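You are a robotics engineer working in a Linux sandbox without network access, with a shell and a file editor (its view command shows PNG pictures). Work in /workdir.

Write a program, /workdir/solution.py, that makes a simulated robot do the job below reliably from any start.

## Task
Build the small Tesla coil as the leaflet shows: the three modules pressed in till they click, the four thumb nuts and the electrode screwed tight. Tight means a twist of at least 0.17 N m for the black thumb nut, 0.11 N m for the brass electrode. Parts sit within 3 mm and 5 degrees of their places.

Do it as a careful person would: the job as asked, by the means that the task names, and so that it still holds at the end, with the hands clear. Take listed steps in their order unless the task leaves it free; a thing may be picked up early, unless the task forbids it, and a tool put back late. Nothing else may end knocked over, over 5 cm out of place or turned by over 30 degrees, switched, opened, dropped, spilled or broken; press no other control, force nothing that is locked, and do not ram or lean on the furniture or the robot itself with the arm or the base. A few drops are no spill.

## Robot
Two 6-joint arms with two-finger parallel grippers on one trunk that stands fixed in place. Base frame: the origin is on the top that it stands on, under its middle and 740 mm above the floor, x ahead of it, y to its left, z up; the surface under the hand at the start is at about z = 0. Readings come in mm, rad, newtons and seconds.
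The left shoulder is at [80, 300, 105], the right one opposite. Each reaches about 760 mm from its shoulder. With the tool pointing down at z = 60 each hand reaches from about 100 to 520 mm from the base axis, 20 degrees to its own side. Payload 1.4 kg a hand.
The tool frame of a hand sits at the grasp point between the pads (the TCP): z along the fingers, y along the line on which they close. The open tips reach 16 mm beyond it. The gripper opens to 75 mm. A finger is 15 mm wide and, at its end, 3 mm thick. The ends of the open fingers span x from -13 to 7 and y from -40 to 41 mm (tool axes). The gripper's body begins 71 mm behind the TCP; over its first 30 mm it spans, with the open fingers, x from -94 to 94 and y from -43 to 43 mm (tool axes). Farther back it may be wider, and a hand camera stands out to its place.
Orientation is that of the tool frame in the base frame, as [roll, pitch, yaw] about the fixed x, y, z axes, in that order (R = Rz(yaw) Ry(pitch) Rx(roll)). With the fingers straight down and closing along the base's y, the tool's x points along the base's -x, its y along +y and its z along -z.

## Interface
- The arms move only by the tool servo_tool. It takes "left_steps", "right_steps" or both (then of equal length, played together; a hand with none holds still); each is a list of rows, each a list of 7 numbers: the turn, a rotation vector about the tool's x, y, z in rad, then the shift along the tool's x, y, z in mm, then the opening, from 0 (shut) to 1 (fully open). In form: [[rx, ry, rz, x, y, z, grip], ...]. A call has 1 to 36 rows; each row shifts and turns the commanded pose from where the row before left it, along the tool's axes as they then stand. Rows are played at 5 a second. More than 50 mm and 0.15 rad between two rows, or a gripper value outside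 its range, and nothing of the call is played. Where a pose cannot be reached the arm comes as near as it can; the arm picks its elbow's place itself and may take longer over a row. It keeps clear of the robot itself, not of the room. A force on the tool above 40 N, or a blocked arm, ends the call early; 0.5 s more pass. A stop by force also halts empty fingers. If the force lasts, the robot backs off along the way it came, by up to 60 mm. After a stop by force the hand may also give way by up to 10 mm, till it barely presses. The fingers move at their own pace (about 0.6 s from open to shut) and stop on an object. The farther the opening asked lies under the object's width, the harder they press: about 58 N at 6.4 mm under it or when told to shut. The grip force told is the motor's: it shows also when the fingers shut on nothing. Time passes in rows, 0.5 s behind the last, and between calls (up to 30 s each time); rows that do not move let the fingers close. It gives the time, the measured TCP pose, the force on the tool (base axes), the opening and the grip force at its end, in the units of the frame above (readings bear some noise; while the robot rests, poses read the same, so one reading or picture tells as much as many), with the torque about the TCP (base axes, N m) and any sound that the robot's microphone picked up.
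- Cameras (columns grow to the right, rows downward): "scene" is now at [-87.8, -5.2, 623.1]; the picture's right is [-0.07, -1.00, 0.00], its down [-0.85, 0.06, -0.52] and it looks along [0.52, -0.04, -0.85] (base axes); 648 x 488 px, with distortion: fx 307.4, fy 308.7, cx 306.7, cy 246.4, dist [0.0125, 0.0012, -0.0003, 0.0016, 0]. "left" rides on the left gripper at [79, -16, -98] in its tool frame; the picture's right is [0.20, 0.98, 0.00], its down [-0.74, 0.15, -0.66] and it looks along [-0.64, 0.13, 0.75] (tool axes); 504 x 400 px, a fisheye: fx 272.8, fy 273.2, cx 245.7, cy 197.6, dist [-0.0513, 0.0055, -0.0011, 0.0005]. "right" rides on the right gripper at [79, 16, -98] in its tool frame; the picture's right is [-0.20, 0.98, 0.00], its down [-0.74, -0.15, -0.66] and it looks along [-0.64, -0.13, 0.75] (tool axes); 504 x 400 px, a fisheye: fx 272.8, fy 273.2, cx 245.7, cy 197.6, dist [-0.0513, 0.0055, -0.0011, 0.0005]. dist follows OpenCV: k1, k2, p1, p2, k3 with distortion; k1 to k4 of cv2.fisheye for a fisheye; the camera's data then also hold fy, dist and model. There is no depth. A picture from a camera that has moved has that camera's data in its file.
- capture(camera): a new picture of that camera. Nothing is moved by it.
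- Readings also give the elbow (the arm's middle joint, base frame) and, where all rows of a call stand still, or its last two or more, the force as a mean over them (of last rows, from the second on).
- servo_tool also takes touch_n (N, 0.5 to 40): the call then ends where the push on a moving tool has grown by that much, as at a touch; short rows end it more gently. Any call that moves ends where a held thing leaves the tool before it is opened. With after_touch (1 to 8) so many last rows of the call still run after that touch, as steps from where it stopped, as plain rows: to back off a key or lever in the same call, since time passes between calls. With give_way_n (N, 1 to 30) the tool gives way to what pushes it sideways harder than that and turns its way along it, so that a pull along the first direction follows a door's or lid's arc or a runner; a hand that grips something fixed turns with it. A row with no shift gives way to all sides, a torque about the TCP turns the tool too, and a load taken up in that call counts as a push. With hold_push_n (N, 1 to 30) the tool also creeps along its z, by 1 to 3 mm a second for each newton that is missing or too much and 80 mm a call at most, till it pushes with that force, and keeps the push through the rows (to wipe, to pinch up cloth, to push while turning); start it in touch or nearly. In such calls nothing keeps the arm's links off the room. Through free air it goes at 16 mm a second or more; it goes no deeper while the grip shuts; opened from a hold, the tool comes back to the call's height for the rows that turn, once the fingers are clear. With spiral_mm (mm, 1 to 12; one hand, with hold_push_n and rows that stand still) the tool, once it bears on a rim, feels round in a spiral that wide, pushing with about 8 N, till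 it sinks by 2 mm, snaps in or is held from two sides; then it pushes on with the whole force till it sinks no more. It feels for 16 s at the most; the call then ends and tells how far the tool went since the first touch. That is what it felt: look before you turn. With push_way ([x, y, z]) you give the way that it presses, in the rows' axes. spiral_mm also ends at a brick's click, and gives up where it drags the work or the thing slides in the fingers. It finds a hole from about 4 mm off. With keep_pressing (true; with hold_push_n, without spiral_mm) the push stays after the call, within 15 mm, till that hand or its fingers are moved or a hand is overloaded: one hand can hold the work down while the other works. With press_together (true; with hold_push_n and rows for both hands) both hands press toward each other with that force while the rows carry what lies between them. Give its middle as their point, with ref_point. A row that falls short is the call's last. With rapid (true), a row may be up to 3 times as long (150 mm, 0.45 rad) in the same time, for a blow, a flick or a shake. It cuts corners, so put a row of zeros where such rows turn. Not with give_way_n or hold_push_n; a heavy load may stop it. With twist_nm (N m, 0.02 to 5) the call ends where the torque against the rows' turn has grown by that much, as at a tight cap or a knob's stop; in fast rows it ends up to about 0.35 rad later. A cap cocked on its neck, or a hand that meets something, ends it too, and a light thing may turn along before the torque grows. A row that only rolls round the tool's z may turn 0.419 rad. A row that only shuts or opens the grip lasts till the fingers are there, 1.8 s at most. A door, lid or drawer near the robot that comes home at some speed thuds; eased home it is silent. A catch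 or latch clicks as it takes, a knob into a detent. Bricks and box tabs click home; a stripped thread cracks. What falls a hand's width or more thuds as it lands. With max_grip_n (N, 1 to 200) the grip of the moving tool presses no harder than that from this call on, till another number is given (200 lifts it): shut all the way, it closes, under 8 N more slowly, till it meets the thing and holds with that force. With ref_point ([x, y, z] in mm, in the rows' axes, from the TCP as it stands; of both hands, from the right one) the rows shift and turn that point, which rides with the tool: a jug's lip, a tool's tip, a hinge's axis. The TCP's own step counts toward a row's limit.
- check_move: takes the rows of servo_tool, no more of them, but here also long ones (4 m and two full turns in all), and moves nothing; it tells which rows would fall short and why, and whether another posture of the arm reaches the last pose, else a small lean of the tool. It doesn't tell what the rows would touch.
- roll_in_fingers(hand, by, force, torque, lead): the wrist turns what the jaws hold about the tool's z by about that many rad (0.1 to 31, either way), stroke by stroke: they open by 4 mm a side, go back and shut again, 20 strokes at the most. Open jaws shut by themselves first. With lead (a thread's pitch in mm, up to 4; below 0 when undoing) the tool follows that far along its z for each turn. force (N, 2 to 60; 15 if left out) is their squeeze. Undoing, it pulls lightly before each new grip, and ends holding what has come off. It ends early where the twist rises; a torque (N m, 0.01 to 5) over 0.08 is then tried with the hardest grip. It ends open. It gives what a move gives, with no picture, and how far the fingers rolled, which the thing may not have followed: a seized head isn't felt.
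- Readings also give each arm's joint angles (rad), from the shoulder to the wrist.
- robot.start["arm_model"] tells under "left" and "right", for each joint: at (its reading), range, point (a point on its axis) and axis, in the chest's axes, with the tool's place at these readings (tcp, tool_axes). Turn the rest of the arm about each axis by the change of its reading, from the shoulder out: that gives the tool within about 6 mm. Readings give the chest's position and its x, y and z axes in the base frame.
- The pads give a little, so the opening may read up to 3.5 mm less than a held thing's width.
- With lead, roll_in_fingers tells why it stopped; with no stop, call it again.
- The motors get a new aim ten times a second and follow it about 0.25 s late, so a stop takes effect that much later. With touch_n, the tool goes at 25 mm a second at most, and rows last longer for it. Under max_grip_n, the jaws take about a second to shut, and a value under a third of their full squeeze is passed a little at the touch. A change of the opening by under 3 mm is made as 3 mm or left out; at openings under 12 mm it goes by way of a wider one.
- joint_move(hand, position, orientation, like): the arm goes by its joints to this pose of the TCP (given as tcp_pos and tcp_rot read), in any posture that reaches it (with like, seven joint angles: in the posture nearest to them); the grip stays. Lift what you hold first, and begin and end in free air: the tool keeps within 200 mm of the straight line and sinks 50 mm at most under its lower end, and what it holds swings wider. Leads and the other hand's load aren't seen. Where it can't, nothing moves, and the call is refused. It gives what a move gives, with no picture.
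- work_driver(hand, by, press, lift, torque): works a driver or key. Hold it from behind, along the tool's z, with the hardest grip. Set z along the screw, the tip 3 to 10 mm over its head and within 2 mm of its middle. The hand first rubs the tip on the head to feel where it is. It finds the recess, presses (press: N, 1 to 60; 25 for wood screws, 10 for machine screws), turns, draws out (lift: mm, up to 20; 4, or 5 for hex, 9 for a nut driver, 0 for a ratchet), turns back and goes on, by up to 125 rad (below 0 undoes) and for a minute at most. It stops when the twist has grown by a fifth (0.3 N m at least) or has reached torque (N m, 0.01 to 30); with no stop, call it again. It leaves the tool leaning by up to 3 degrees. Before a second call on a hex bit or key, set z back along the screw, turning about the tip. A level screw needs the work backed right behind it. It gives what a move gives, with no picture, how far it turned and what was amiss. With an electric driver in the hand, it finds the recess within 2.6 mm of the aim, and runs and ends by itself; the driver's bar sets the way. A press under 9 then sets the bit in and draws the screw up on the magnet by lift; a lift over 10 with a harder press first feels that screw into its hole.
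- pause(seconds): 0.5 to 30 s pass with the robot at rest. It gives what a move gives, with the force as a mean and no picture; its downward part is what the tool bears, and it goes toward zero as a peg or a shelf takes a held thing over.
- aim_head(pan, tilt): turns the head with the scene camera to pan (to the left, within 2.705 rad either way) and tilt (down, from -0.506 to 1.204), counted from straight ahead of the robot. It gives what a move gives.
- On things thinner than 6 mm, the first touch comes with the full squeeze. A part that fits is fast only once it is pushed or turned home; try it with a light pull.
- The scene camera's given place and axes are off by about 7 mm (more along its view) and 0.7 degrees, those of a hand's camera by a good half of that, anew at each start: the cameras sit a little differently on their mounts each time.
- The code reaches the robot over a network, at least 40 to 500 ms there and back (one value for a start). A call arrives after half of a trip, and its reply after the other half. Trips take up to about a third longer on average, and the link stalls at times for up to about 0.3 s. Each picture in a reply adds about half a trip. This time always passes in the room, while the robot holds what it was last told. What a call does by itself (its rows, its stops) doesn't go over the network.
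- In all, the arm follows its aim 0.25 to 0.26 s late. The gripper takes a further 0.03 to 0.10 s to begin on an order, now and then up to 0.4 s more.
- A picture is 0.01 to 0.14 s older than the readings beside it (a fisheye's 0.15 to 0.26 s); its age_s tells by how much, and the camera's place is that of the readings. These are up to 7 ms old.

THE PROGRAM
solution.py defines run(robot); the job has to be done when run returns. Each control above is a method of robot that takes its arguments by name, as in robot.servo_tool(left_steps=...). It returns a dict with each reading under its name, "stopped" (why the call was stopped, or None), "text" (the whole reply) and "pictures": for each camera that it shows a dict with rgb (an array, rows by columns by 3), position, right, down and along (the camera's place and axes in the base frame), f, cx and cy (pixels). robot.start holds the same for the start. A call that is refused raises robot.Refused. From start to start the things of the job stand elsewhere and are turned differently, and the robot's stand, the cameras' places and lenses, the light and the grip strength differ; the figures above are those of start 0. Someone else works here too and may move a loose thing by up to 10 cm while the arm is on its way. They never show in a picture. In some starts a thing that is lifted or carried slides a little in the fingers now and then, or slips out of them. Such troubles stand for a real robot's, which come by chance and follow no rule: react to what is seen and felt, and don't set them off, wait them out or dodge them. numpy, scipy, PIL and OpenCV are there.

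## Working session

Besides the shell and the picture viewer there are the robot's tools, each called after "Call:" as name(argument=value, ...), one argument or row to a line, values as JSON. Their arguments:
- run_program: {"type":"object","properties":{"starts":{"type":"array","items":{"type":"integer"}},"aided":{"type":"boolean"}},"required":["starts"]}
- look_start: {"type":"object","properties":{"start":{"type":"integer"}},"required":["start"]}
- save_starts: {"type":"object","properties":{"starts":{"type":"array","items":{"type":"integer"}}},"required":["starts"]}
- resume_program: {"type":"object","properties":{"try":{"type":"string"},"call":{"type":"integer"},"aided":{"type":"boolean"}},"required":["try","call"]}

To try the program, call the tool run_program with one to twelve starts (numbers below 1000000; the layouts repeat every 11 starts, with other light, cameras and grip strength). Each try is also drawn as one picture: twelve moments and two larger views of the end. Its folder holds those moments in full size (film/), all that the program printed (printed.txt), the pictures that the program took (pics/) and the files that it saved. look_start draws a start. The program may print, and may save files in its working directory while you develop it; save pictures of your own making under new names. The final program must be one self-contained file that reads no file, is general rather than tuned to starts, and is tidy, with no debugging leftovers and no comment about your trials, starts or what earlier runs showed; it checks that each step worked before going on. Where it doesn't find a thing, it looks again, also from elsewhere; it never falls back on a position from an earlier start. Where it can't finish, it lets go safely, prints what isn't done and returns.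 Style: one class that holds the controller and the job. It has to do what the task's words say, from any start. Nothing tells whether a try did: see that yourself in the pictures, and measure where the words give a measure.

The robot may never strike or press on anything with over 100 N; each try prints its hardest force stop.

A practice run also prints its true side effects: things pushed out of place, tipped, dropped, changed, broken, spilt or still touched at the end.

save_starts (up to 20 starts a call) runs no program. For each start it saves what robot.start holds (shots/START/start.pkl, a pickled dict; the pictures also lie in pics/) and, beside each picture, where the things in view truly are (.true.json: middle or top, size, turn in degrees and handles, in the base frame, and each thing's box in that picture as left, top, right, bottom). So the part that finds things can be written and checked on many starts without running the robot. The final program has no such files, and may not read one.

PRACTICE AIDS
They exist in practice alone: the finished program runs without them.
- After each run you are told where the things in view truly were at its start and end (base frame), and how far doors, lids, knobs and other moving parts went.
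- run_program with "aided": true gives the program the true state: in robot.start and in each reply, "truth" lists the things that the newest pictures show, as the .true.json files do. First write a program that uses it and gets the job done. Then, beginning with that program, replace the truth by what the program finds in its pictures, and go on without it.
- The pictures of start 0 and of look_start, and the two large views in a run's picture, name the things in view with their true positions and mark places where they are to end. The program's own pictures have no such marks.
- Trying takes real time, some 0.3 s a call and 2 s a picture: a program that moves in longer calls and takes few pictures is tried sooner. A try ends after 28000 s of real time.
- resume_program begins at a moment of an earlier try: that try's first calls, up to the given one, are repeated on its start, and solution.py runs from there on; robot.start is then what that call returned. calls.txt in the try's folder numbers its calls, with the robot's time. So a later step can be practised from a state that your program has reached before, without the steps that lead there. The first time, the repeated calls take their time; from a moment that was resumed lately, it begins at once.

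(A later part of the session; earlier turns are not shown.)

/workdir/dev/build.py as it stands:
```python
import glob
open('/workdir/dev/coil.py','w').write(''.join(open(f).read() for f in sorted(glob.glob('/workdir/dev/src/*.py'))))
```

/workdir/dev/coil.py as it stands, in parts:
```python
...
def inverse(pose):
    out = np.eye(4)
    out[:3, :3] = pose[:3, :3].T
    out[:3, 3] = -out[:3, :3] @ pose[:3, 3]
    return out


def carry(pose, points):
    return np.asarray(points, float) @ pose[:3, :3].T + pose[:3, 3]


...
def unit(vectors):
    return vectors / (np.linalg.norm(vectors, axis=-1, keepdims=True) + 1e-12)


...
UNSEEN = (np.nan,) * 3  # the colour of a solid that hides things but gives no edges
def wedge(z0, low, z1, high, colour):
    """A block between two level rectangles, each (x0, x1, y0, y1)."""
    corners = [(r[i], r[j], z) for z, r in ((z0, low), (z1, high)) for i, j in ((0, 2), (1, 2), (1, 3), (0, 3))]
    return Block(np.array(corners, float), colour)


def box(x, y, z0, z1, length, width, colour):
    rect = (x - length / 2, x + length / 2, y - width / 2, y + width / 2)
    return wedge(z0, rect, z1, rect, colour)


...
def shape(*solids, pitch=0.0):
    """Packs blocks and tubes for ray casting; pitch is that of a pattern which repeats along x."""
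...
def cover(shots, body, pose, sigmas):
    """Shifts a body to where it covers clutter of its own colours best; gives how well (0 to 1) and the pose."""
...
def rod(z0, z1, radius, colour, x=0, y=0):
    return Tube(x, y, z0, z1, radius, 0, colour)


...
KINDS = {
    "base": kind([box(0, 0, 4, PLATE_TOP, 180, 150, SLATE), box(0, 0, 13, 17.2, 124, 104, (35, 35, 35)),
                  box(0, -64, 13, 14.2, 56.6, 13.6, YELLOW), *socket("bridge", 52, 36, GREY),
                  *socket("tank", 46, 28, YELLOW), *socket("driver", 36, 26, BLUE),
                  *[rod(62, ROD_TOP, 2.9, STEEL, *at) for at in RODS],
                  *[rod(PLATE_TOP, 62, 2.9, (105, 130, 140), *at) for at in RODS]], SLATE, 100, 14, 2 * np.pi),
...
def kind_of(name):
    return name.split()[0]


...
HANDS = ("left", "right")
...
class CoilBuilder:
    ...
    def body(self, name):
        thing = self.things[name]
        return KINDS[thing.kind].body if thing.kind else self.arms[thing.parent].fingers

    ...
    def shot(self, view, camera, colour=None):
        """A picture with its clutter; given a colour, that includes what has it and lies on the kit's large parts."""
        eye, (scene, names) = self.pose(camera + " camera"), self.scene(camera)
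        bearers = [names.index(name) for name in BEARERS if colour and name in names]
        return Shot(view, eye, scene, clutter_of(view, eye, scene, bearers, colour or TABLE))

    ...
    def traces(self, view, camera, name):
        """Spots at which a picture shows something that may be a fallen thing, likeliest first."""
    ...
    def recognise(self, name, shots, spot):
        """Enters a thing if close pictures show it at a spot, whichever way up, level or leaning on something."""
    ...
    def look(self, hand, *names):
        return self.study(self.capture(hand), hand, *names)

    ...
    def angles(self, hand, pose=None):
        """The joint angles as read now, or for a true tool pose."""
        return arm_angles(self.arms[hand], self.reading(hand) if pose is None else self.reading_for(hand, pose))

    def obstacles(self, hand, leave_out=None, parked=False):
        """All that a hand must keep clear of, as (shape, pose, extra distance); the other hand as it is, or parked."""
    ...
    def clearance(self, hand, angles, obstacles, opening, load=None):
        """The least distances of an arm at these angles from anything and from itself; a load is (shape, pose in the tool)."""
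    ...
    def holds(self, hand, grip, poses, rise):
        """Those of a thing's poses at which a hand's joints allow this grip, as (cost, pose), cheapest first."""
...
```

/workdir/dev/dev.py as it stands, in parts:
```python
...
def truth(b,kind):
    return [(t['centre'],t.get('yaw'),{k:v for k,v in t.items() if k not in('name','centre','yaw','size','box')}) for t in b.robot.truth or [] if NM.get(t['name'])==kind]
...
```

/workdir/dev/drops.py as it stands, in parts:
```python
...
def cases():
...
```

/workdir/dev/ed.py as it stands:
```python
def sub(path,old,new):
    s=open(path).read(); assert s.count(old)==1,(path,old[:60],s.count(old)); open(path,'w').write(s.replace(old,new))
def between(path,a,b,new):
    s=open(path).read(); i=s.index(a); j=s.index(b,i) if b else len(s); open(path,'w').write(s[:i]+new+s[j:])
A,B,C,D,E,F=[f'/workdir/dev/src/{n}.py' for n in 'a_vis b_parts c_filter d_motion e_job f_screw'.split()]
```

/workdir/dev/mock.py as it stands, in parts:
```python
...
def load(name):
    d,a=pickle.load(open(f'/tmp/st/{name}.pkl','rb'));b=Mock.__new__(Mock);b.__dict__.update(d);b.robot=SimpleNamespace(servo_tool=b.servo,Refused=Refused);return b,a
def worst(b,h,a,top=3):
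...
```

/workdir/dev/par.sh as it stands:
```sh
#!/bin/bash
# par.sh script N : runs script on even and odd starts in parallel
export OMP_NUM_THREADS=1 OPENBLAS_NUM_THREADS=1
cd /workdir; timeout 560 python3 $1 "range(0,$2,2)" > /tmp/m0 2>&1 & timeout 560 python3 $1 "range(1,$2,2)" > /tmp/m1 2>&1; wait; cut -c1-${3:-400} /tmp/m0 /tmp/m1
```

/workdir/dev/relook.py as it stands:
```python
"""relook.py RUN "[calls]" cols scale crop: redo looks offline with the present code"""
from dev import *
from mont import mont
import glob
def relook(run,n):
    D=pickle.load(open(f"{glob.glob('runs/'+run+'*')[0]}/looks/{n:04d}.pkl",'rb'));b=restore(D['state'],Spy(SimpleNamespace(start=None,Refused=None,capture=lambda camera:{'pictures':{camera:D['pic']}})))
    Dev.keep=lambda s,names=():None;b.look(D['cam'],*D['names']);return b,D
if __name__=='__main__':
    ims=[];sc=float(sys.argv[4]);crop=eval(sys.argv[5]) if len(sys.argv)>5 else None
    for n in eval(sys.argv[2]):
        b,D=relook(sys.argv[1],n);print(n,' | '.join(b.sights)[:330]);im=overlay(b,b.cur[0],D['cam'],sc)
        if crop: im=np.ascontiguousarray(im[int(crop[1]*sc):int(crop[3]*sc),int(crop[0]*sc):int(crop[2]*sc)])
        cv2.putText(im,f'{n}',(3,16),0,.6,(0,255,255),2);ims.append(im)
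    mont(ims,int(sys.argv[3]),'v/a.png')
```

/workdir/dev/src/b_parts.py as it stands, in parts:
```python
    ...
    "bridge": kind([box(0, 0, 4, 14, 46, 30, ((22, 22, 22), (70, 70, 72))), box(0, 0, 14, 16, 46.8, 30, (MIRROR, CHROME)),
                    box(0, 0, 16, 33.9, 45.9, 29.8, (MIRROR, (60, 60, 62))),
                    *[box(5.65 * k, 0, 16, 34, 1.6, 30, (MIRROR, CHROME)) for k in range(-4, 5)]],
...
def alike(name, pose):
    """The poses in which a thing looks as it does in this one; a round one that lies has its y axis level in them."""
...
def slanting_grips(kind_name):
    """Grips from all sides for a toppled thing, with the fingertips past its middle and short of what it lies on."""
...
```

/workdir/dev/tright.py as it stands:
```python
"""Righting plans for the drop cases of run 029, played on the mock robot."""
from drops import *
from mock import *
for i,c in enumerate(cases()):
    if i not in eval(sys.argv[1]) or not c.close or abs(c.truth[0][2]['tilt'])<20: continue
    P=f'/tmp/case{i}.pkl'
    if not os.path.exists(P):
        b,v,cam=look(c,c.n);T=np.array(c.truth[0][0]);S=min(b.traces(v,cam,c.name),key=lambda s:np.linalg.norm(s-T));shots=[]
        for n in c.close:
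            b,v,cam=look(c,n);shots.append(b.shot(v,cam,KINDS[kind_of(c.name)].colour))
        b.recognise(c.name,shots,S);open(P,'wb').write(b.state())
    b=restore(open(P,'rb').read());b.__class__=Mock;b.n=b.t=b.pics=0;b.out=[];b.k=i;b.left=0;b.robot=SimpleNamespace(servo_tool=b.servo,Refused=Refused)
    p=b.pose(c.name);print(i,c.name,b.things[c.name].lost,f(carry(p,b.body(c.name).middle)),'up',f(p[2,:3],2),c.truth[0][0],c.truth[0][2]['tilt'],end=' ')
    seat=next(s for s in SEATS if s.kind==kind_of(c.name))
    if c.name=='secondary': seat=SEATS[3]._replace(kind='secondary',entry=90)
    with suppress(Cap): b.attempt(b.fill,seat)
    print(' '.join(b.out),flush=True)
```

View /workdir/v/a.png

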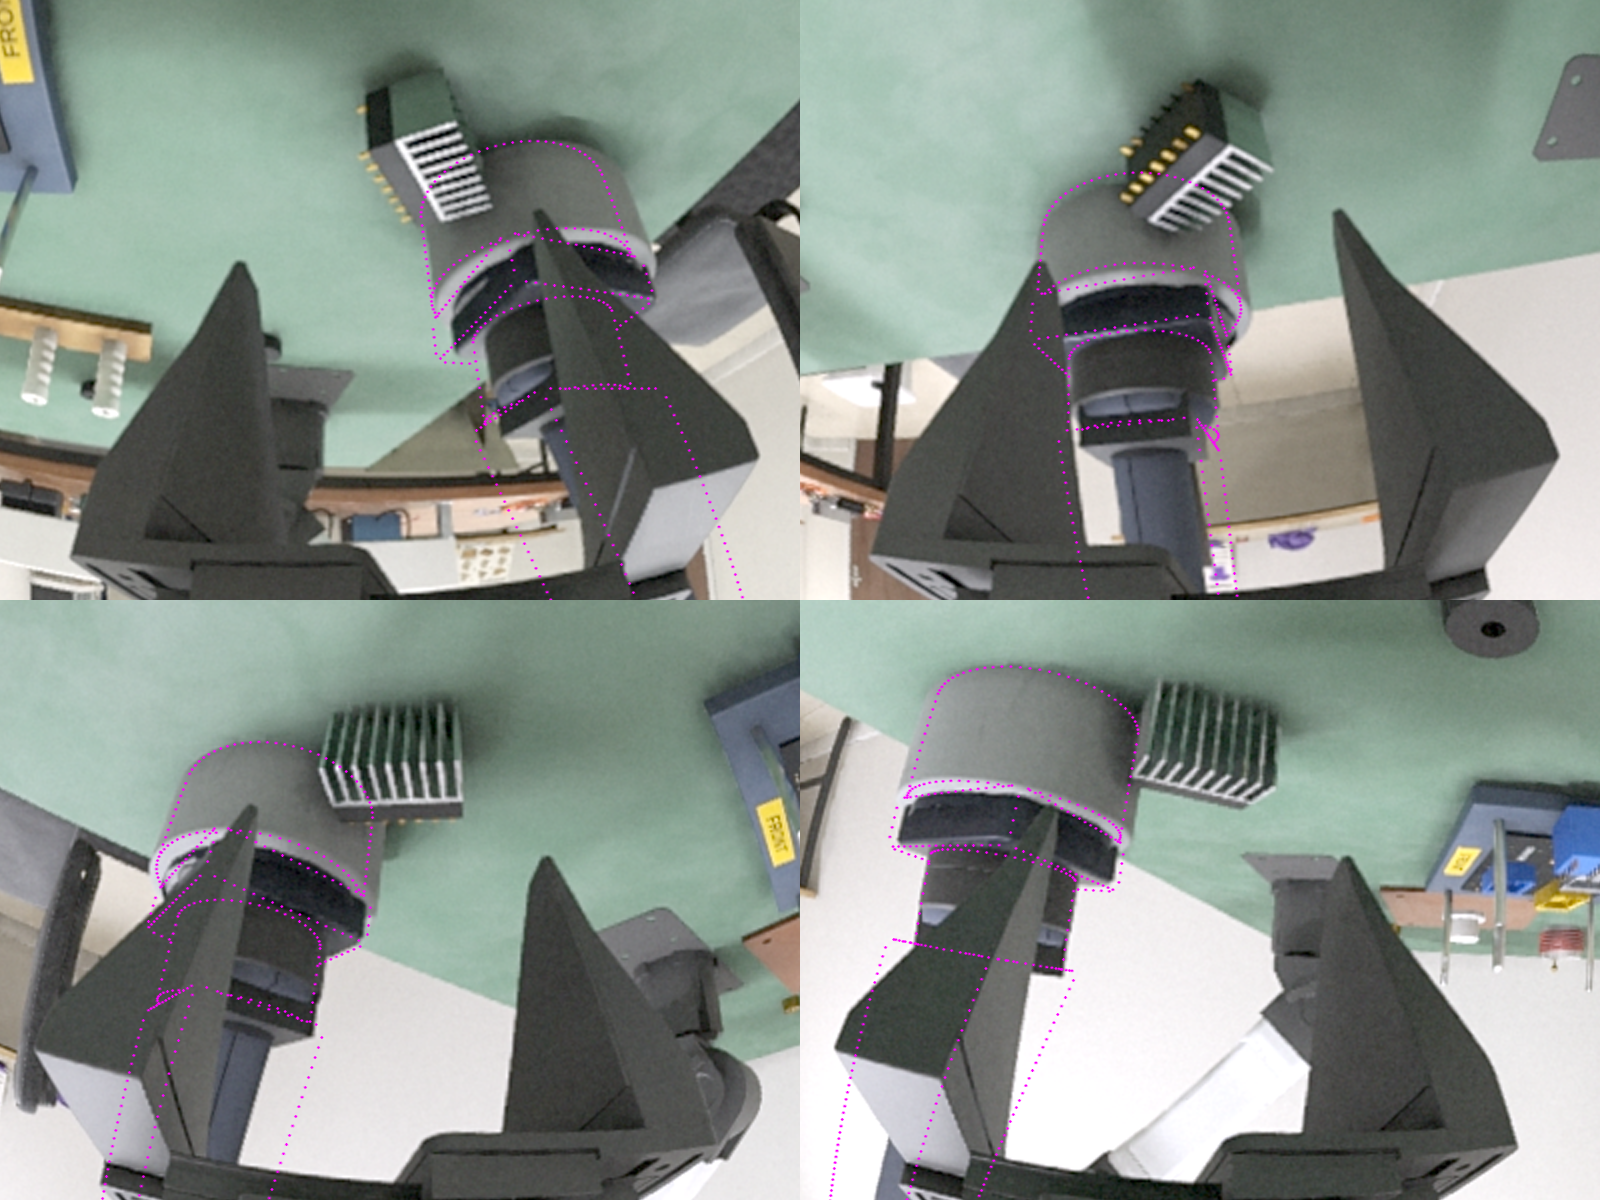

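```bash
cd /workdir; python3 - <<'EOF'
import sys; sys.path.insert(0,'/workdir/dev')
from ed import *
between(B,'MAST = shape(','COLUMN = ','''MAST = shape(rod(0, 47, 46, UNSEEN), box(0, 0, 47, 65, 68, 70, UNSEEN), rod(65, 100, 31, UNSEEN),
             wedge(100, (-34, 26, -26, 26), 420, (-140, -92, -22, 22), UNSEEN))
''')
EOF
python3 dev/build.py; rm /tmp/case1.pkl /tmp/case16.pkl; (python3 dev/tright.py [1] & python3 dev/tright.py [16]; wait); cat > /tmp/t3.py <<'EOF'
import sys; sys.path.insert(0,'/workdir/dev')
from mock import *
import glob
for p in glob.glob('/tmp/st/*_right.pkl'):
    b,(n,seat)=load(os.path.basename(p)[:-4]);print(p)
    R=[]
    for h,g in product(HANDS,slanting_grips('bridge')):
        for c,pose in b.holds(h,g,alike(n,b.pose(n)),50):
            a=b.angles(h,pose@g.tool);b.arms[h].held=n;b.things[n].local=inverse(g.tool);b.readings[h+'_width']=g.width+16
            R.append((b.clearance(h,a,b.obstacles(h,n,True),g.width+16)[0],h,g.width,f(np.degrees(a),0),worst(b,h,a,2)));b.arms[h].held=None;b.things[n].local=load(os.path.basename(p)[:-4])[0].things[n].local
    for r in sorted(R,reverse=True)[:6]: print(r)
EOF
python3 /tmp/t3.py
```

```text
16 bridge False [80.1 -15.3 13.2] up [-1.00 -0.03 -0.04] [76.0, -9.0, 15.0] 90 <16_1_right> 
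   Setback: no hand can take a bridge to its place.
1 bridge False [60.8 -38.7 15.0] up [0.00 1.00 0.00] [71.0, -37.0, 15.0] 90 [4s c4.0 w32 45>45 z0] briR* (travel 4s) [1s c3.3 w46 45>-45 z1] briL* (travel 13s) briL
/tmp/st/1_1_right.pkl
(np.float64(6.517315503052629), 'right', np.float64(32.0), '[74 -15 135 28 -39 -45]', '-20.7:load/mast -8.7:fingers/mast')
(np.float64(6.5173155030524725), 'right', np.float64(32.0), '[74 -15 135 28 -39 -45]', '-20.7:load/mast -8.7:fingers/mast')
(np.float64(0.7098168477737605), 'right', np.float64(32.0), '[79 -13 129 36 -30 -43]', '-22.2:load/mast -11.1:fingers/mast')
(np.float64(0.7098168477737392), 'right', np.float64(32.0), '[79 -13 129 36 -30 -43]', '-22.2:load/mast -11.1:fingers/mast')
(np.float64(-10.463367660056214), 'left', 46, '[-62 12 125 30 43 -109]', '-21.6:fore/owrist -21.2:wrist/owrist')
(np.float64(-10.803184489019976), 'left', 46, '[-65 9 121 38 34 -111]', '-38.6:fore/owrist -38.5:wrist/owrist')
/tmp/st/16_1_right.pkl
```

```bash
cd /workdir; cat > dev/trec.py <<'EOF'
from drops import *
import coil
for i,c in enumerate(cases()):
    if i not in eval(sys.argv[1]) or not c.close or os.environ.get('K') and kind_of(c.name) not in os.environ['K']: continue
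    b,v,cam=look(c,c.n);t0=time.time();T=np.array(c.truth[0][0]);S=min(b.traces(v,cam,c.name),key=lambda s:np.linalg.norm(s-T));shots=[]
    for n in c.close:
        b,v,cam=look(c,n);shots.append(b.shot(v,cam,KINDS[kind_of(c.name)].colour))
    got=[]
    def spy(h,key=None,**k):
        if isinstance(h,list) and h and isinstance(h[0],tuple) and len(h[0])==4: got.extend(h)
        return max(h,key=key,**k)
    coil.max=lambda *a,**k: spy(*a,**k) if len(a)==1 and 'key' in k else max(*a,**k)
    b.recognise(c.name,shots,S+np.r_[np.random.default_rng(int(os.environ.get('S',0))).normal(size=2)*4,0]);H=sorted(got,key=lambda h:-h[0]);mid=b.body(c.name).middle
    print(i,c.name,c.truth[0][2]['tilt'],f'{time.time()-t0:.0f}s',' | '.join(f'w{w:.0f} m{m:.2f} up{f(p[2,:3])} h{np.degrees(np.arctan2(p[1,2],p[0,2])):.0f} {f(carry(p,mid)-T,0)}' for w,m,p,l in H[:4]),flush=True)
EOF
K=bridge bash dev/par.sh dev/trec.py 30 330; K=bridge S=1 bash dev/par.sh dev/trec.py 30 330
```

```text
8 bridge 90 38s w220 m0.55 up[0.0 1.0 -0.0] h127 [3 -7 -1] | w220 m0.56 up[0.0 1.0 -0.0] h127 [3 -7 -1] | w219 m0.55 up[0.0 1.0 -0.0] h127 [3 -7 -1] | w216 m0.56 up[0.0 1.0 -0.0] h127 [3 -8 -1]
16 bridge 90 35s w238 m0.57 up[0.3 0.9 -0.0] h-43 [-11 -10 -1] | w174 m0.48 up[-1.0 0.0 0.0] h48 [8 1 -5] | w168 m0.58 up[0.0 1.0 -0.0] h50 [-1 -0 0] | w168 m0.59 up[0.0 1.0 -0.0] h50 [-1 -0 0]
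22 bridge 84 42s w209 m0.55 up[-0.3 1.0 0.1] h-7 [-1 6 -0] | w200 m0.54 up[-0.3 1.0 0.1] h-7 [-1 6 -0] | w174 m0.57 up[-0.3 1.0 -0.1] h-9 [-3 7 0] | w66 m0.31 up[-0.2 -0.1 1.0] h112 [-0 8 -1]
1 bridge 90 36s w254 m0.65 up[-0.0 1.0 -0.0] h-139 [-10 -2 1] | w253 m0.65 up[-0.0 1.0 -0.0] h-139 [-10 -2 1] | w253 m0.65 up[-0.0 1.0 -0.0] h-139 [-10 -2 1] | w253 m0.65 up[-0.0 1.0 -0.0] h-139 [-10 -2 1]
8 bridge 90 37s w214 m0.56 up[0.0 1.0 -0.0] h127 [3 -8 -1] | w209 m0.58 up[0.0 1.0 -0.1] h127 [3 -8 -1] | w208 m0.58 up[0.0 1.0 -0.1] h127 [3 -8 -1] | w89 m0.23 up[-0.0 1.0 -0.0] h-54 [6 -14 -0]
16 bridge 90 32s w169 m0.59 up[0.0 1.0 -0.0] h50 [-1 -0 0] | w167 m0.58 up[0.0 1.0 -0.0] h50 [-0 0 0] | w131 m0.30 up[-0.0 1.0 -0.1] h-131 [-9 -6 -3] | w121 m0.41 up[0.3 -0.0 -0.9] h52 [-5 -8 1]
22 bridge 84 40s w211 m0.55 up[-0.3 1.0 0.1] h-7 [-1 6 -0] | w201 m0.54 up[-0.3 1.0 0.1] h-7 [-1 6 -0] | w165 m0.56 up[-0.3 1.0 -0.0] h-9 [-2 7 -0] | w123 m0.37 up[-1.0 -0.2 -0.1] h-7 [-2 15 -9]
1 bridge 90 37s w253 m0.65 up[-0.0 1.0 -0.0] h-139 [-10 -2 1] | w253 m0.65 up[-0.0 1.0 -0.0] h-139 [-10 -2 1] | w253 m0.65 up[-0.0 1.0 -0.0] h-139 [-10 -2 1] | w134 m0.49 up[-1.0 -0.1 0.0] h-139 [-5 -7 -7]
```

```bash
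cd /workdir; cat dev/tre.py; export OMP_NUM_THREADS=1; python3 dev/tre.py bridge 028_start1 028_start2 028_start3 028_start4 2>&1 | cut -c1-150 > /tmp/b0; sed -i 's/(MIRROR, (60, 60, 62))),/((50, 66, 56), (60, 60, 62))),/' dev/src/b_parts.py; python3 dev/build.py;  python3 dev/tre.py bridge 028_start1 028_start2 028_start3 028_start4 2>&1 | cut -c1-150 > /tmp/b1; paste -d'\n' /tmp/b0 /tmp/b1 | head -70; python3 dev/trec.py [16] &  S=2 python3 dev/trec.py [16]; wait
```

```text
"""tre.py NAME RUN... : redo all looks at NAME offline"""
from relook import *
for run in sys.argv[2:]:
    for p in sorted(glob.glob(f'runs/{run}/looks/*.pkl')):
        D=pickle.load(open(p,'rb'))
        if not any(n.startswith(sys.argv[1]) for n in D['names']): continue
        n=int(p[-8:-4]);name=[n for n in D['names'] if n.startswith(sys.argv[1])][0]
        try: b,D=relook(run,n)
        except Exception as e: print(run,n,'ERR',e);continue
        a=restore(D['after']);d=gap(spun_like(name,b.pose(name),a.pose(name)),a.pose(name))
        print(run[4:],n,'H' if b.things[name].parent in HANDS else '-',' | '.join(s[:62] for s in b.sights if s.startswith(name[:3]) and (name[-1]==s[3] or not name[-1].isdigit())),'D',g6(d))
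start2 67 - bri m0.53 f0.77 n247 s4.2 [8.9 10.8 0.5][0.0 -0.0 -0.2] | bri~W m0.53 f0.78 n247 s1.1 [9.0 10.9 0.3][-0.0 -0.0 -0.2] D [-0.2 0.5 -0.0][-0.
start2 67 - bri m0.52 f0.77 n249 s4.2 [8.8 10.8 0.5][0.1 -0.0 -0.3] | bri~W m0.52 f0.78 n249 s1.1 [8.9 11.0 0.3][-0.0 -0.0 -0.2] D [-0.2 0.5 -0.0][-0.
start2 69 - bri m0.53 f0.74 n250 s1.7 [1.8 0.0 0.1][-0.0 0.0 -0.2] | bri~W m0.53 f0.74 n249 s0.2 [2.0 0.0 0.0][-0.0 0.0 -0.2] D [0.1 0.3 -0.0][-0.0 0.
start2 69 - bri m0.52 f0.75 n249 s1.7 [1.9 0.0 0.1][-0.0 0.0 -0.1] | bri~W m0.52 f0.75 n249 s0.2 [2.0 -0.0 0.0][-0.0 0.0 -0.2] D [0.1 0.3 -0.0][-0.0 0
start2 71 - bri m0.54 f0.70 n280 s1.6 [-0.0 0.8 0.3][-0.1 0.0 0.3] | bri~W m0.54 f0.70 n280 s0.5 [0.0 0.9 0.2][-0.0 0.0 0.5] D [-0.0 0.4 -0.0][-0.0 0.
start2 71 - bri m0.53 f0.70 n283 s1.6 [0.0 0.8 0.3][-0.1 0.0 0.3] | bri~W m0.52 f0.70 n284 s0.5 [0.1 0.9 0.2][-0.0 0.0 0.5] D [-0.0 0.4 -0.0][-0.0 0.0
start2 75 H bri m0.55 f0.68 n208 s0.5 [0.1 0.5 -0.3][0.1 -0.0 -0.0] | bri~W m0.55 f0.68 n210 s0.2 [0.2 0.6 -0.4][0.1 -0.0 -0.0] D [0.3 0.8 -1.0][-0.4 
start2 75 H bri m0.53 f0.68 n219 s0.5 [0.1 0.5 -0.3][0.1 -0.0 -0.0] | bri~W m0.54 f0.68 n218 s0.2 [0.1 0.6 -0.4][0.1 -0.1 -0.1] D [0.3 0.8 -1.0][-0.4 
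start2 77 H bri m0.53 f0.66 n214 s1.1 [0.1 0.4 -0.3][-0.2 0.1 -0.0] | bri~W m0.34 f0.65 n154 s4.5 [0.2 1.5 3.3][-29.6 7.1 0.1] D [0.2 0.4 -0.4][-0.1 0
start2 77 H bri m0.52 f0.66 n221 s1.1 [0.1 0.4 -0.3][-0.2 0.1 -0.0] | bri~W m0.34 f0.65 n154 s4.5 [0.2 1.5 3.3][-29.6 7.1 0.1] D [0.1 0.4 -0.4][-0.1 0
start2 79 H bri m0.53 f0.65 n212 s0.9 [0.1 0.2 -0.2][-0.1 0.1 0.0] | bri~W m0.34 f0.68 n133 s4.3 [0.4 1.7 4.2][-28.0 6.9 0.1] D [0.1 0.3 -0.3][-0.1 0.
start2 79 H bri m0.52 f0.65 n218 s0.9 [0.0 0.2 -0.2][-0.1 0.1 -0.0] | bri~W m0.36 f0.64 n148 s4.5 [0.3 1.4 3.4][-29.6 7.3 0.1] D [0.1 0.3 -0.3][-0.1 0
start2 84 - bri m0.52 f0.78 n241 s3.1 [-1.3 1.1 1.4][-0.0 -0.1 -0.0] D [-1.0 0.5 -0.2][-0.2 -0.2 -0.1]
start2 84 - bri m0.53 f0.78 n237 s3.1 [-1.3 1.1 1.4][-0.0 -0.1 -0.0] D [-1.0 0.5 -0.2][-0.2 -0.2 -0.1]
start3 60 - bri m0.34 f0.70 n292 s1.6 [-3.6 9.4 0.8][0.1 0.0 1.0] | bri~W m0.34 f0.70 n289 s1.3 [-3.6 9.4 0.7][0.1 0.0 1.1] D [-4.4 7.7 0.0][0.0 0.0 0
start3 60 - bri m0.35 f0.70 n273 s1.6 [-3.6 9.3 0.8][0.1 0.0 1.0] | bri~W m0.35 f0.70 n273 s1.4 [-3.6 9.3 0.8][0.1 0.0 1.0] D [-4.4 7.7 0.0][0.0 0.0 0
start3 66 - bri m0.35 f0.80 n282 s1.6 [5.4 -1.2 1.0][0.1 0.0 1.0] | bri~W m0.35 f0.80 n282 s1.5 [5.4 -1.2 1.0][0.1 0.0 1.0] D [0.3 0.3 0.0][-0.0 -0.0 
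start3 66 - bri m0.35 f0.80 n270 s1.6 [5.4 -1.2 1.0][0.1 0.0 1.1] | bri~W m0.35 f0.80 n269 s1.6 [5.3 -1.2 1.0][0.1 0.0 1.1] D [0.3 0.3 0.0][-0.0 -0.0 
start3 68 - bri m0.36 f0.68 n289 s2.2 [0.8 1.1 0.9][0.1 0.0 -0.5] | bri~W m0.36 f0.68 n293 s1.4 [0.8 1.2 0.8][0.1 0.0 -0.7] D [0.3 0.2 0.0][0.0 -0.0 -
start3 68 - bri m0.36 f0.68 n276 s2.2 [0.7 1.0 1.0][0.1 0.1 -0.4] | bri~W m0.36 f0.68 n277 s1.4 [0.8 1.2 0.8][0.1 0.0 -0.6] D [0.3 0.2 0.0][0.0 -0.0 -
start3 70 - bri m0.41 f0.64 n347 s3.3 [-0.3 -0.0 1.7][0.2 0.1 -0.1] | bri~W m0.40 f0.64 n348 s2.9 [-0.4 0.1 1.6][0.2 0.1 -0.1] D [0.7 -0.5 0.1][0.0 0.
start3 70 - bri m0.41 f0.64 n339 s3.3 [-0.3 -0.0 1.7][0.2 0.1 -0.1] | bri~W m0.40 f0.64 n340 s2.9 [-0.4 0.1 1.6][0.2 0.1 -0.1] D [0.8 -0.5 0.1][0.0 0.
start3 91 - bri!NO m0.13 f0.68 n206 s1.8 [2.3 5.5 -0.0][0.0 0.0 10.8] | bri~W!NO m0.15 f0.73 n192 s2.3 [2.1 3.7 -0.1][-0.0 0.0 29.7] D [0.0 0.0 0.0][0
start3 91 - bri!NO m0.10 f0.69 n230 s1.8 [1.5 5.3 -0.0][0.0 0.0 11.0] | bri~W!NO m0.13 f0.73 n205 s3.1 [1.0 1.0 -0.0][-0.0 0.0 40.8] D [0.0 0.0 0.0][0
start3 97 - bri!NO m0.15 f0.66 n194 s2.0 [1.7 5.3 0.1][0.0 0.0 12.6] | bri~W!NO m0.19 f0.71 n195 s1.6 [3.4 4.4 0.2][0.0 0.0 20.0] D [0.0 0.0 0.0][0.0 
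start3 97 - bri!NO m0.13 f0.68 n226 s2.6 [3.1 5.2 0.2][0.0 0.0 15.9] | bri~W!NO m0.13 f0.71 n223 s1.7 [3.6 3.9 0.1][0.0 0.0 21.2] D [0.0 0.0 0.0][0.0 
start3 103 - bri!NO m0.10 f0.69 n217 s1.5 [1.2 5.3 -0.1][-0.0 0.0 8.8] | bri~W!NO m0.22 f0.81 n203 s5.8 [97.7 -24.6 0.2][0.0 -0.0 9.5] D [0.0 0.0 0.0]
start3 103 - bri!NO m0.07 f0.70 n232 s2.5 [0.5 -1.0 0.0][0.0 -0.0 15.6] | bri~W!NO m0.10 f0.70 n248 s1.3 [3.8 3.1 -0.1][-0.0 0.0 17.0] D [0.0 0.0 0.0]
start4 60 - bri m0.35 f0.83 n378 s1.0 [5.6 -2.2 0.3][0.1 0.0 -3.5] | bri~W m0.35 f0.83 n378 s0.8 [5.6 -2.2 0.3][0.1 0.0 -3.5] D [-0.1 0.4 -0.0][-0.0 -
start4 60 - bri m0.35 f0.83 n378 s1.0 [5.6 -2.2 0.3][0.1 0.0 -3.5] | bri~W m0.35 f0.83 n378 s0.8 [5.6 -2.2 0.3][0.1 0.0 -3.5] D [-0.1 0.4 -0.0][-0.0 -
start4 62 - bri m0.42 f0.79 n296 s1.0 [1.0 0.4 0.1][0.1 0.0 -0.0] | bri~W m0.42 f0.79 n296 s0.4 [1.0 0.4 0.1][0.1 0.0 -0.0] D [-0.1 0.3 -0.0][-0.0 -0.
start4 62 - bri m0.43 f0.79 n278 s1.0 [0.9 0.4 0.1][0.1 0.0 -0.0] | bri~W m0.43 f0.79 n278 s0.5 [1.0 0.4 0.1][0.1 0.0 -0.0] D [-0.1 0.3 -0.0][-0.0 -0.
start4 64 - bri m0.47 f0.73 n335 s1.2 [-0.6 -0.1 0.3][0.1 0.0 0.2] | bri~W m0.47 f0.73 n335 s0.9 [-0.6 -0.1 0.3][0.1 0.0 0.3] D [-0.3 0.3 -0.0][-0.0 -
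start4 64 - bri m0.47 f0.73 n319 s1.3 [-0.6 -0.1 0.3][0.1 0.0 0.1] | bri~W m0.48 f0.73 n319 s0.9 [-0.6 -0.1 0.3][0.1 0.0 0.2] D [-0.4 0.3 -0.0][-0.0 -
start4 69 H bri m0.64 f0.88 n250 s2.4 [-0.0 -1.7 -0.8][-2.2 -0.2 0.1] D [-0.1 -0.8 -1.4][0.5 0.1 -0.1]
start4 69 H bri m0.65 f0.87 n243 s2.4 [0.0 -1.7 -0.8][-2.2 -0.3 0.1] D [-0.1 -0.7 -1.4][0.5 0.1 -0.1]
start4 71 H bri m0.69 f0.87 n242 s1.7 [-0.1 -0.3 -0.7][0.2 0.1 -0.0] D [-0.1 -0.2 -0.6][0.2 0.1 -0.1]
start4 71 H bri m0.70 f0.87 n242 s1.7 [-0.1 -0.3 -0.7][0.2 0.1 -0.0] D [-0.1 -0.2 -0.6][0.2 0.1 -0.1]
start4 73 H bri m0.64 f0.85 n268 s1.6 [-0.0 -0.3 -0.5][0.1 0.1 -0.1] D [-0.1 -0.2 -0.4][0.1 0.1 -0.1]
start4 73 H bri m0.66 f0.85 n264 s1.6 [-0.0 -0.3 -0.5][0.1 0.1 -0.1] D [-0.1 -0.2 -0.4][0.1 0.1 -0.1]
start4 78 - bri m0.56 f0.92 n224 s1.4 [-0.6 -0.1 -1.2][-0.1 -0.0 -0.2] D [-0.0 -0.3 -1.2][0.2 0.0 -0.0]
start4 78 - bri m0.56 f0.92 n224 s1.4 [-0.6 -0.1 -1.2][-0.1 -0.0 -0.2] D [-0.0 -0.3 -1.2][0.2 0.0 -0.0]
16 bridge 90 37s w278 m0.69 up[0.0 1.0 -0.0] h50 [-0 0 0] | w278 m0.69 up[0.0 1.0 -0.0] h50 [-0 0 0] | w277 m0.69 up[0.0 1.0 -0.0] h50 [-0 0 0] | w166 m0.46 up[0.3 0.9 -0.2] h-66 [-15 -12 -2]
16 bridge 90 37s w277 m0.69 up[0.0 1.0 -0.0] h50 [-0 0 0] | w277 m0.69 up[0.0 1.0 -0.0] h50 [-0 0 0] | w275 m0.69 up[0.0 1.0 -0.0] h49 [-0 1 0] | w163 m0.46 up[0.0 0.0 1.0] h24 [-0 1 0]
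```

```bash
cd /workdir; cat > dev/tphant.py <<'EOF'
from drops import *
import coil
for i,c in enumerate(cases()):
    if i not in eval(sys.argv[1]) or not c.close or i in (5,13,9,12,6,15,18): continue
    T=np.array(c.truth[0][0]);o=[];L=[look(c,n) for n in c.close];b=L[-1][0]
    near=min([b.pose(n)[:3,3] for n in ('base','rack')]+[np.zeros(3),np.array((60,-300,0)),np.array((60,300,0))],key=lambda p:np.linalg.norm(p-T));S=T+unit((near-T)*(1,1,0))*55
    for name in ['nut 4','insulator 4','collar','electrode']+(['bridge'] if i in(4,10,14,20) else []):
        shots=[bb.shot(v,cam,KINDS[kind_of(name)].colour) for bb,v,cam in L];got=[]
        def spy(h,key=None,**k):
            if isinstance(h,list) and h and isinstance(h[0],tuple) and len(h[0])==4: got.extend(h)
            return max(h,key=key,**k)
        coil.max=lambda *a,**k: spy(*a,**k) if len(a)==1 and 'key' in k else max(*a,**k)
        b.recognise(name,shots,S);w,m,p,l=max(got,key=lambda h:h[0]);o.append(f'{name[:3]} w{w:.0f} m{m:.2f} c{cover(shots,b.body(name),p,np.zeros(6))[0]:.2f} d{np.linalg.norm(p[:2,3]-T[:2]):.0f}')
    print(i,c.name,' | '.join(o),flush=True)
EOF
bash dev/par.sh dev/tphant.py 30 330
```

```text
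0 tank nut w16 m0.32 c0.01 d59 | ins w14 m0.32 c0.05 d77 | col w-3 m0.12 c0.00 d66 | ele w18 m0.25 c0.45 d11
2 insulator 2 nut w4 m0.17 c0.11 d41 | ins w-6 m0.11 c0.38 d5 | col w19 m0.23 c0.00 d44 | ele w-13 m0.06 c0.00 d73
4 nut 2 nut w-3 m0.03 c0.00 d62 | ins w12 m0.21 c0.00 d59 | col w19 m0.31 c0.00 d67 | ele w2 m0.17 c0.00 d46 | bri w-21 m0.07 c0.00 d75
8 bridge nut w12 m0.20 c0.09 d19 | ins w-0 m0.12 c0.05 d6 | col w17 m0.24 c0.35 d45 | ele w8 m0.20 c0.37 d54
10 insulator 2 nut w20 m0.31 c0.09 d27 | ins w20 m0.26 c0.35 d56 | col w2 m0.16 c0.00 d63 | ele w8 m0.18 c0.00 d71 | bri w45 m0.22 c0.21 d35
14 driver nut w31 m0.35 c0.09 d74 | ins w6 m0.17 c0.02 d54 | col w12 m0.21 c0.03 d46 | ele w-6 m0.08 c0.02 d67 | bri w19 m0.24 c0.06 d41
16 bridge nut w12 m0.18 c0.29 d44 | ins w11 m0.23 c0.21 d17 | col w1 m0.15 c0.06 d44 | ele w-9 m0.02 c0.08 d33
20 nut 2 nut w16 m0.29 c0.68 d13 | ins w-3 m0.10 c0.07 d9 | col w-7 m0.00 c0.00 d22 | ele w-4 m0.00 c0.00 d35 | bri w23 m0.28 c0.33 d19
22 bridge nut w29 m0.30 c0.15 d56 | ins w20 m0.30 c0.03 d81 | col w-6 m0.12 c0.00 d44 | ele w-13 m0.07 c0.00 d50
1 bridge nut w35 m0.33 c0.14 d21 | ins w11 m0.23 c0.24 d4 | col w0 m0.00 c0.00 d71 | ele w2 m0.11 c0.01 d56
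7 tank nut w-9 m0.01 c0.00 d53 | ins w29 m0.35 c0.00 d60 | col w24 m0.23 c0.00 d50 | ele w-4 m0.11 c0.16 d13
21 secondary nut w1 m0.14 c0.13 d64 | ins w25 m0.30 c0.39 d65 | col w49 m0.39 c0.06 d48 | ele w17 m0.24 c0.10 d59
```

```bash
cd /workdir; ls; ls dev dev/src; wc -l dev/src/*.py
```

```text
dev
pics
runs
shots
solution.py
start0
v
dev:
__pycache__
ba.py
build.py
cal0.py
cams3.pkl
cams3b.pkl
coil.py
dev.py
drops.py
ed.py
ex.py
fing.py
geo.py
kin.py
kinfit.py
lay0.pkl
lay1.pkl
lay10.pkl
lay11.pkl
lay2.pkl
lay3.pkl
lay4.pkl
lay5.pkl
lay6.pkl
lay7.pkl
lay8.pkl
lay9.pkl
layouts.py
lg.sh
mock.py
mont.py
multi.py
par.sh
probe.pkl
recm.sh
relook.py
show.py
src
src_old1
src_old2
src_old3
tarm.py
tbr.py
tbr2.py
tcrop.py
tdet.py
tfit.py
tj.py
tmatch.py
tnut.py
tphant.py
tplan.py
tre.py
trec.py
trest.py
tright.py
tscrew.py
tsearch.py
tsec.py
tsec2.py
tsec3.py
tself.py
tslide.py
ttime.py
ttor.py
tway.py
tway2.py
tway3.py
twhy.py
vis.py
why.py

dev/src:
a_vis.py
b_parts.py
c_filter.py
d_motion.py
e_job.py
f_screw.py
   575 dev/src/a_vis.py
   294 dev/src/b_parts.py
   339 dev/src/c_filter.py
   147 dev/src/d_motion.py
   395 dev/src/e_job.py
   182 dev/src/f_screw.py
  1932 total
```

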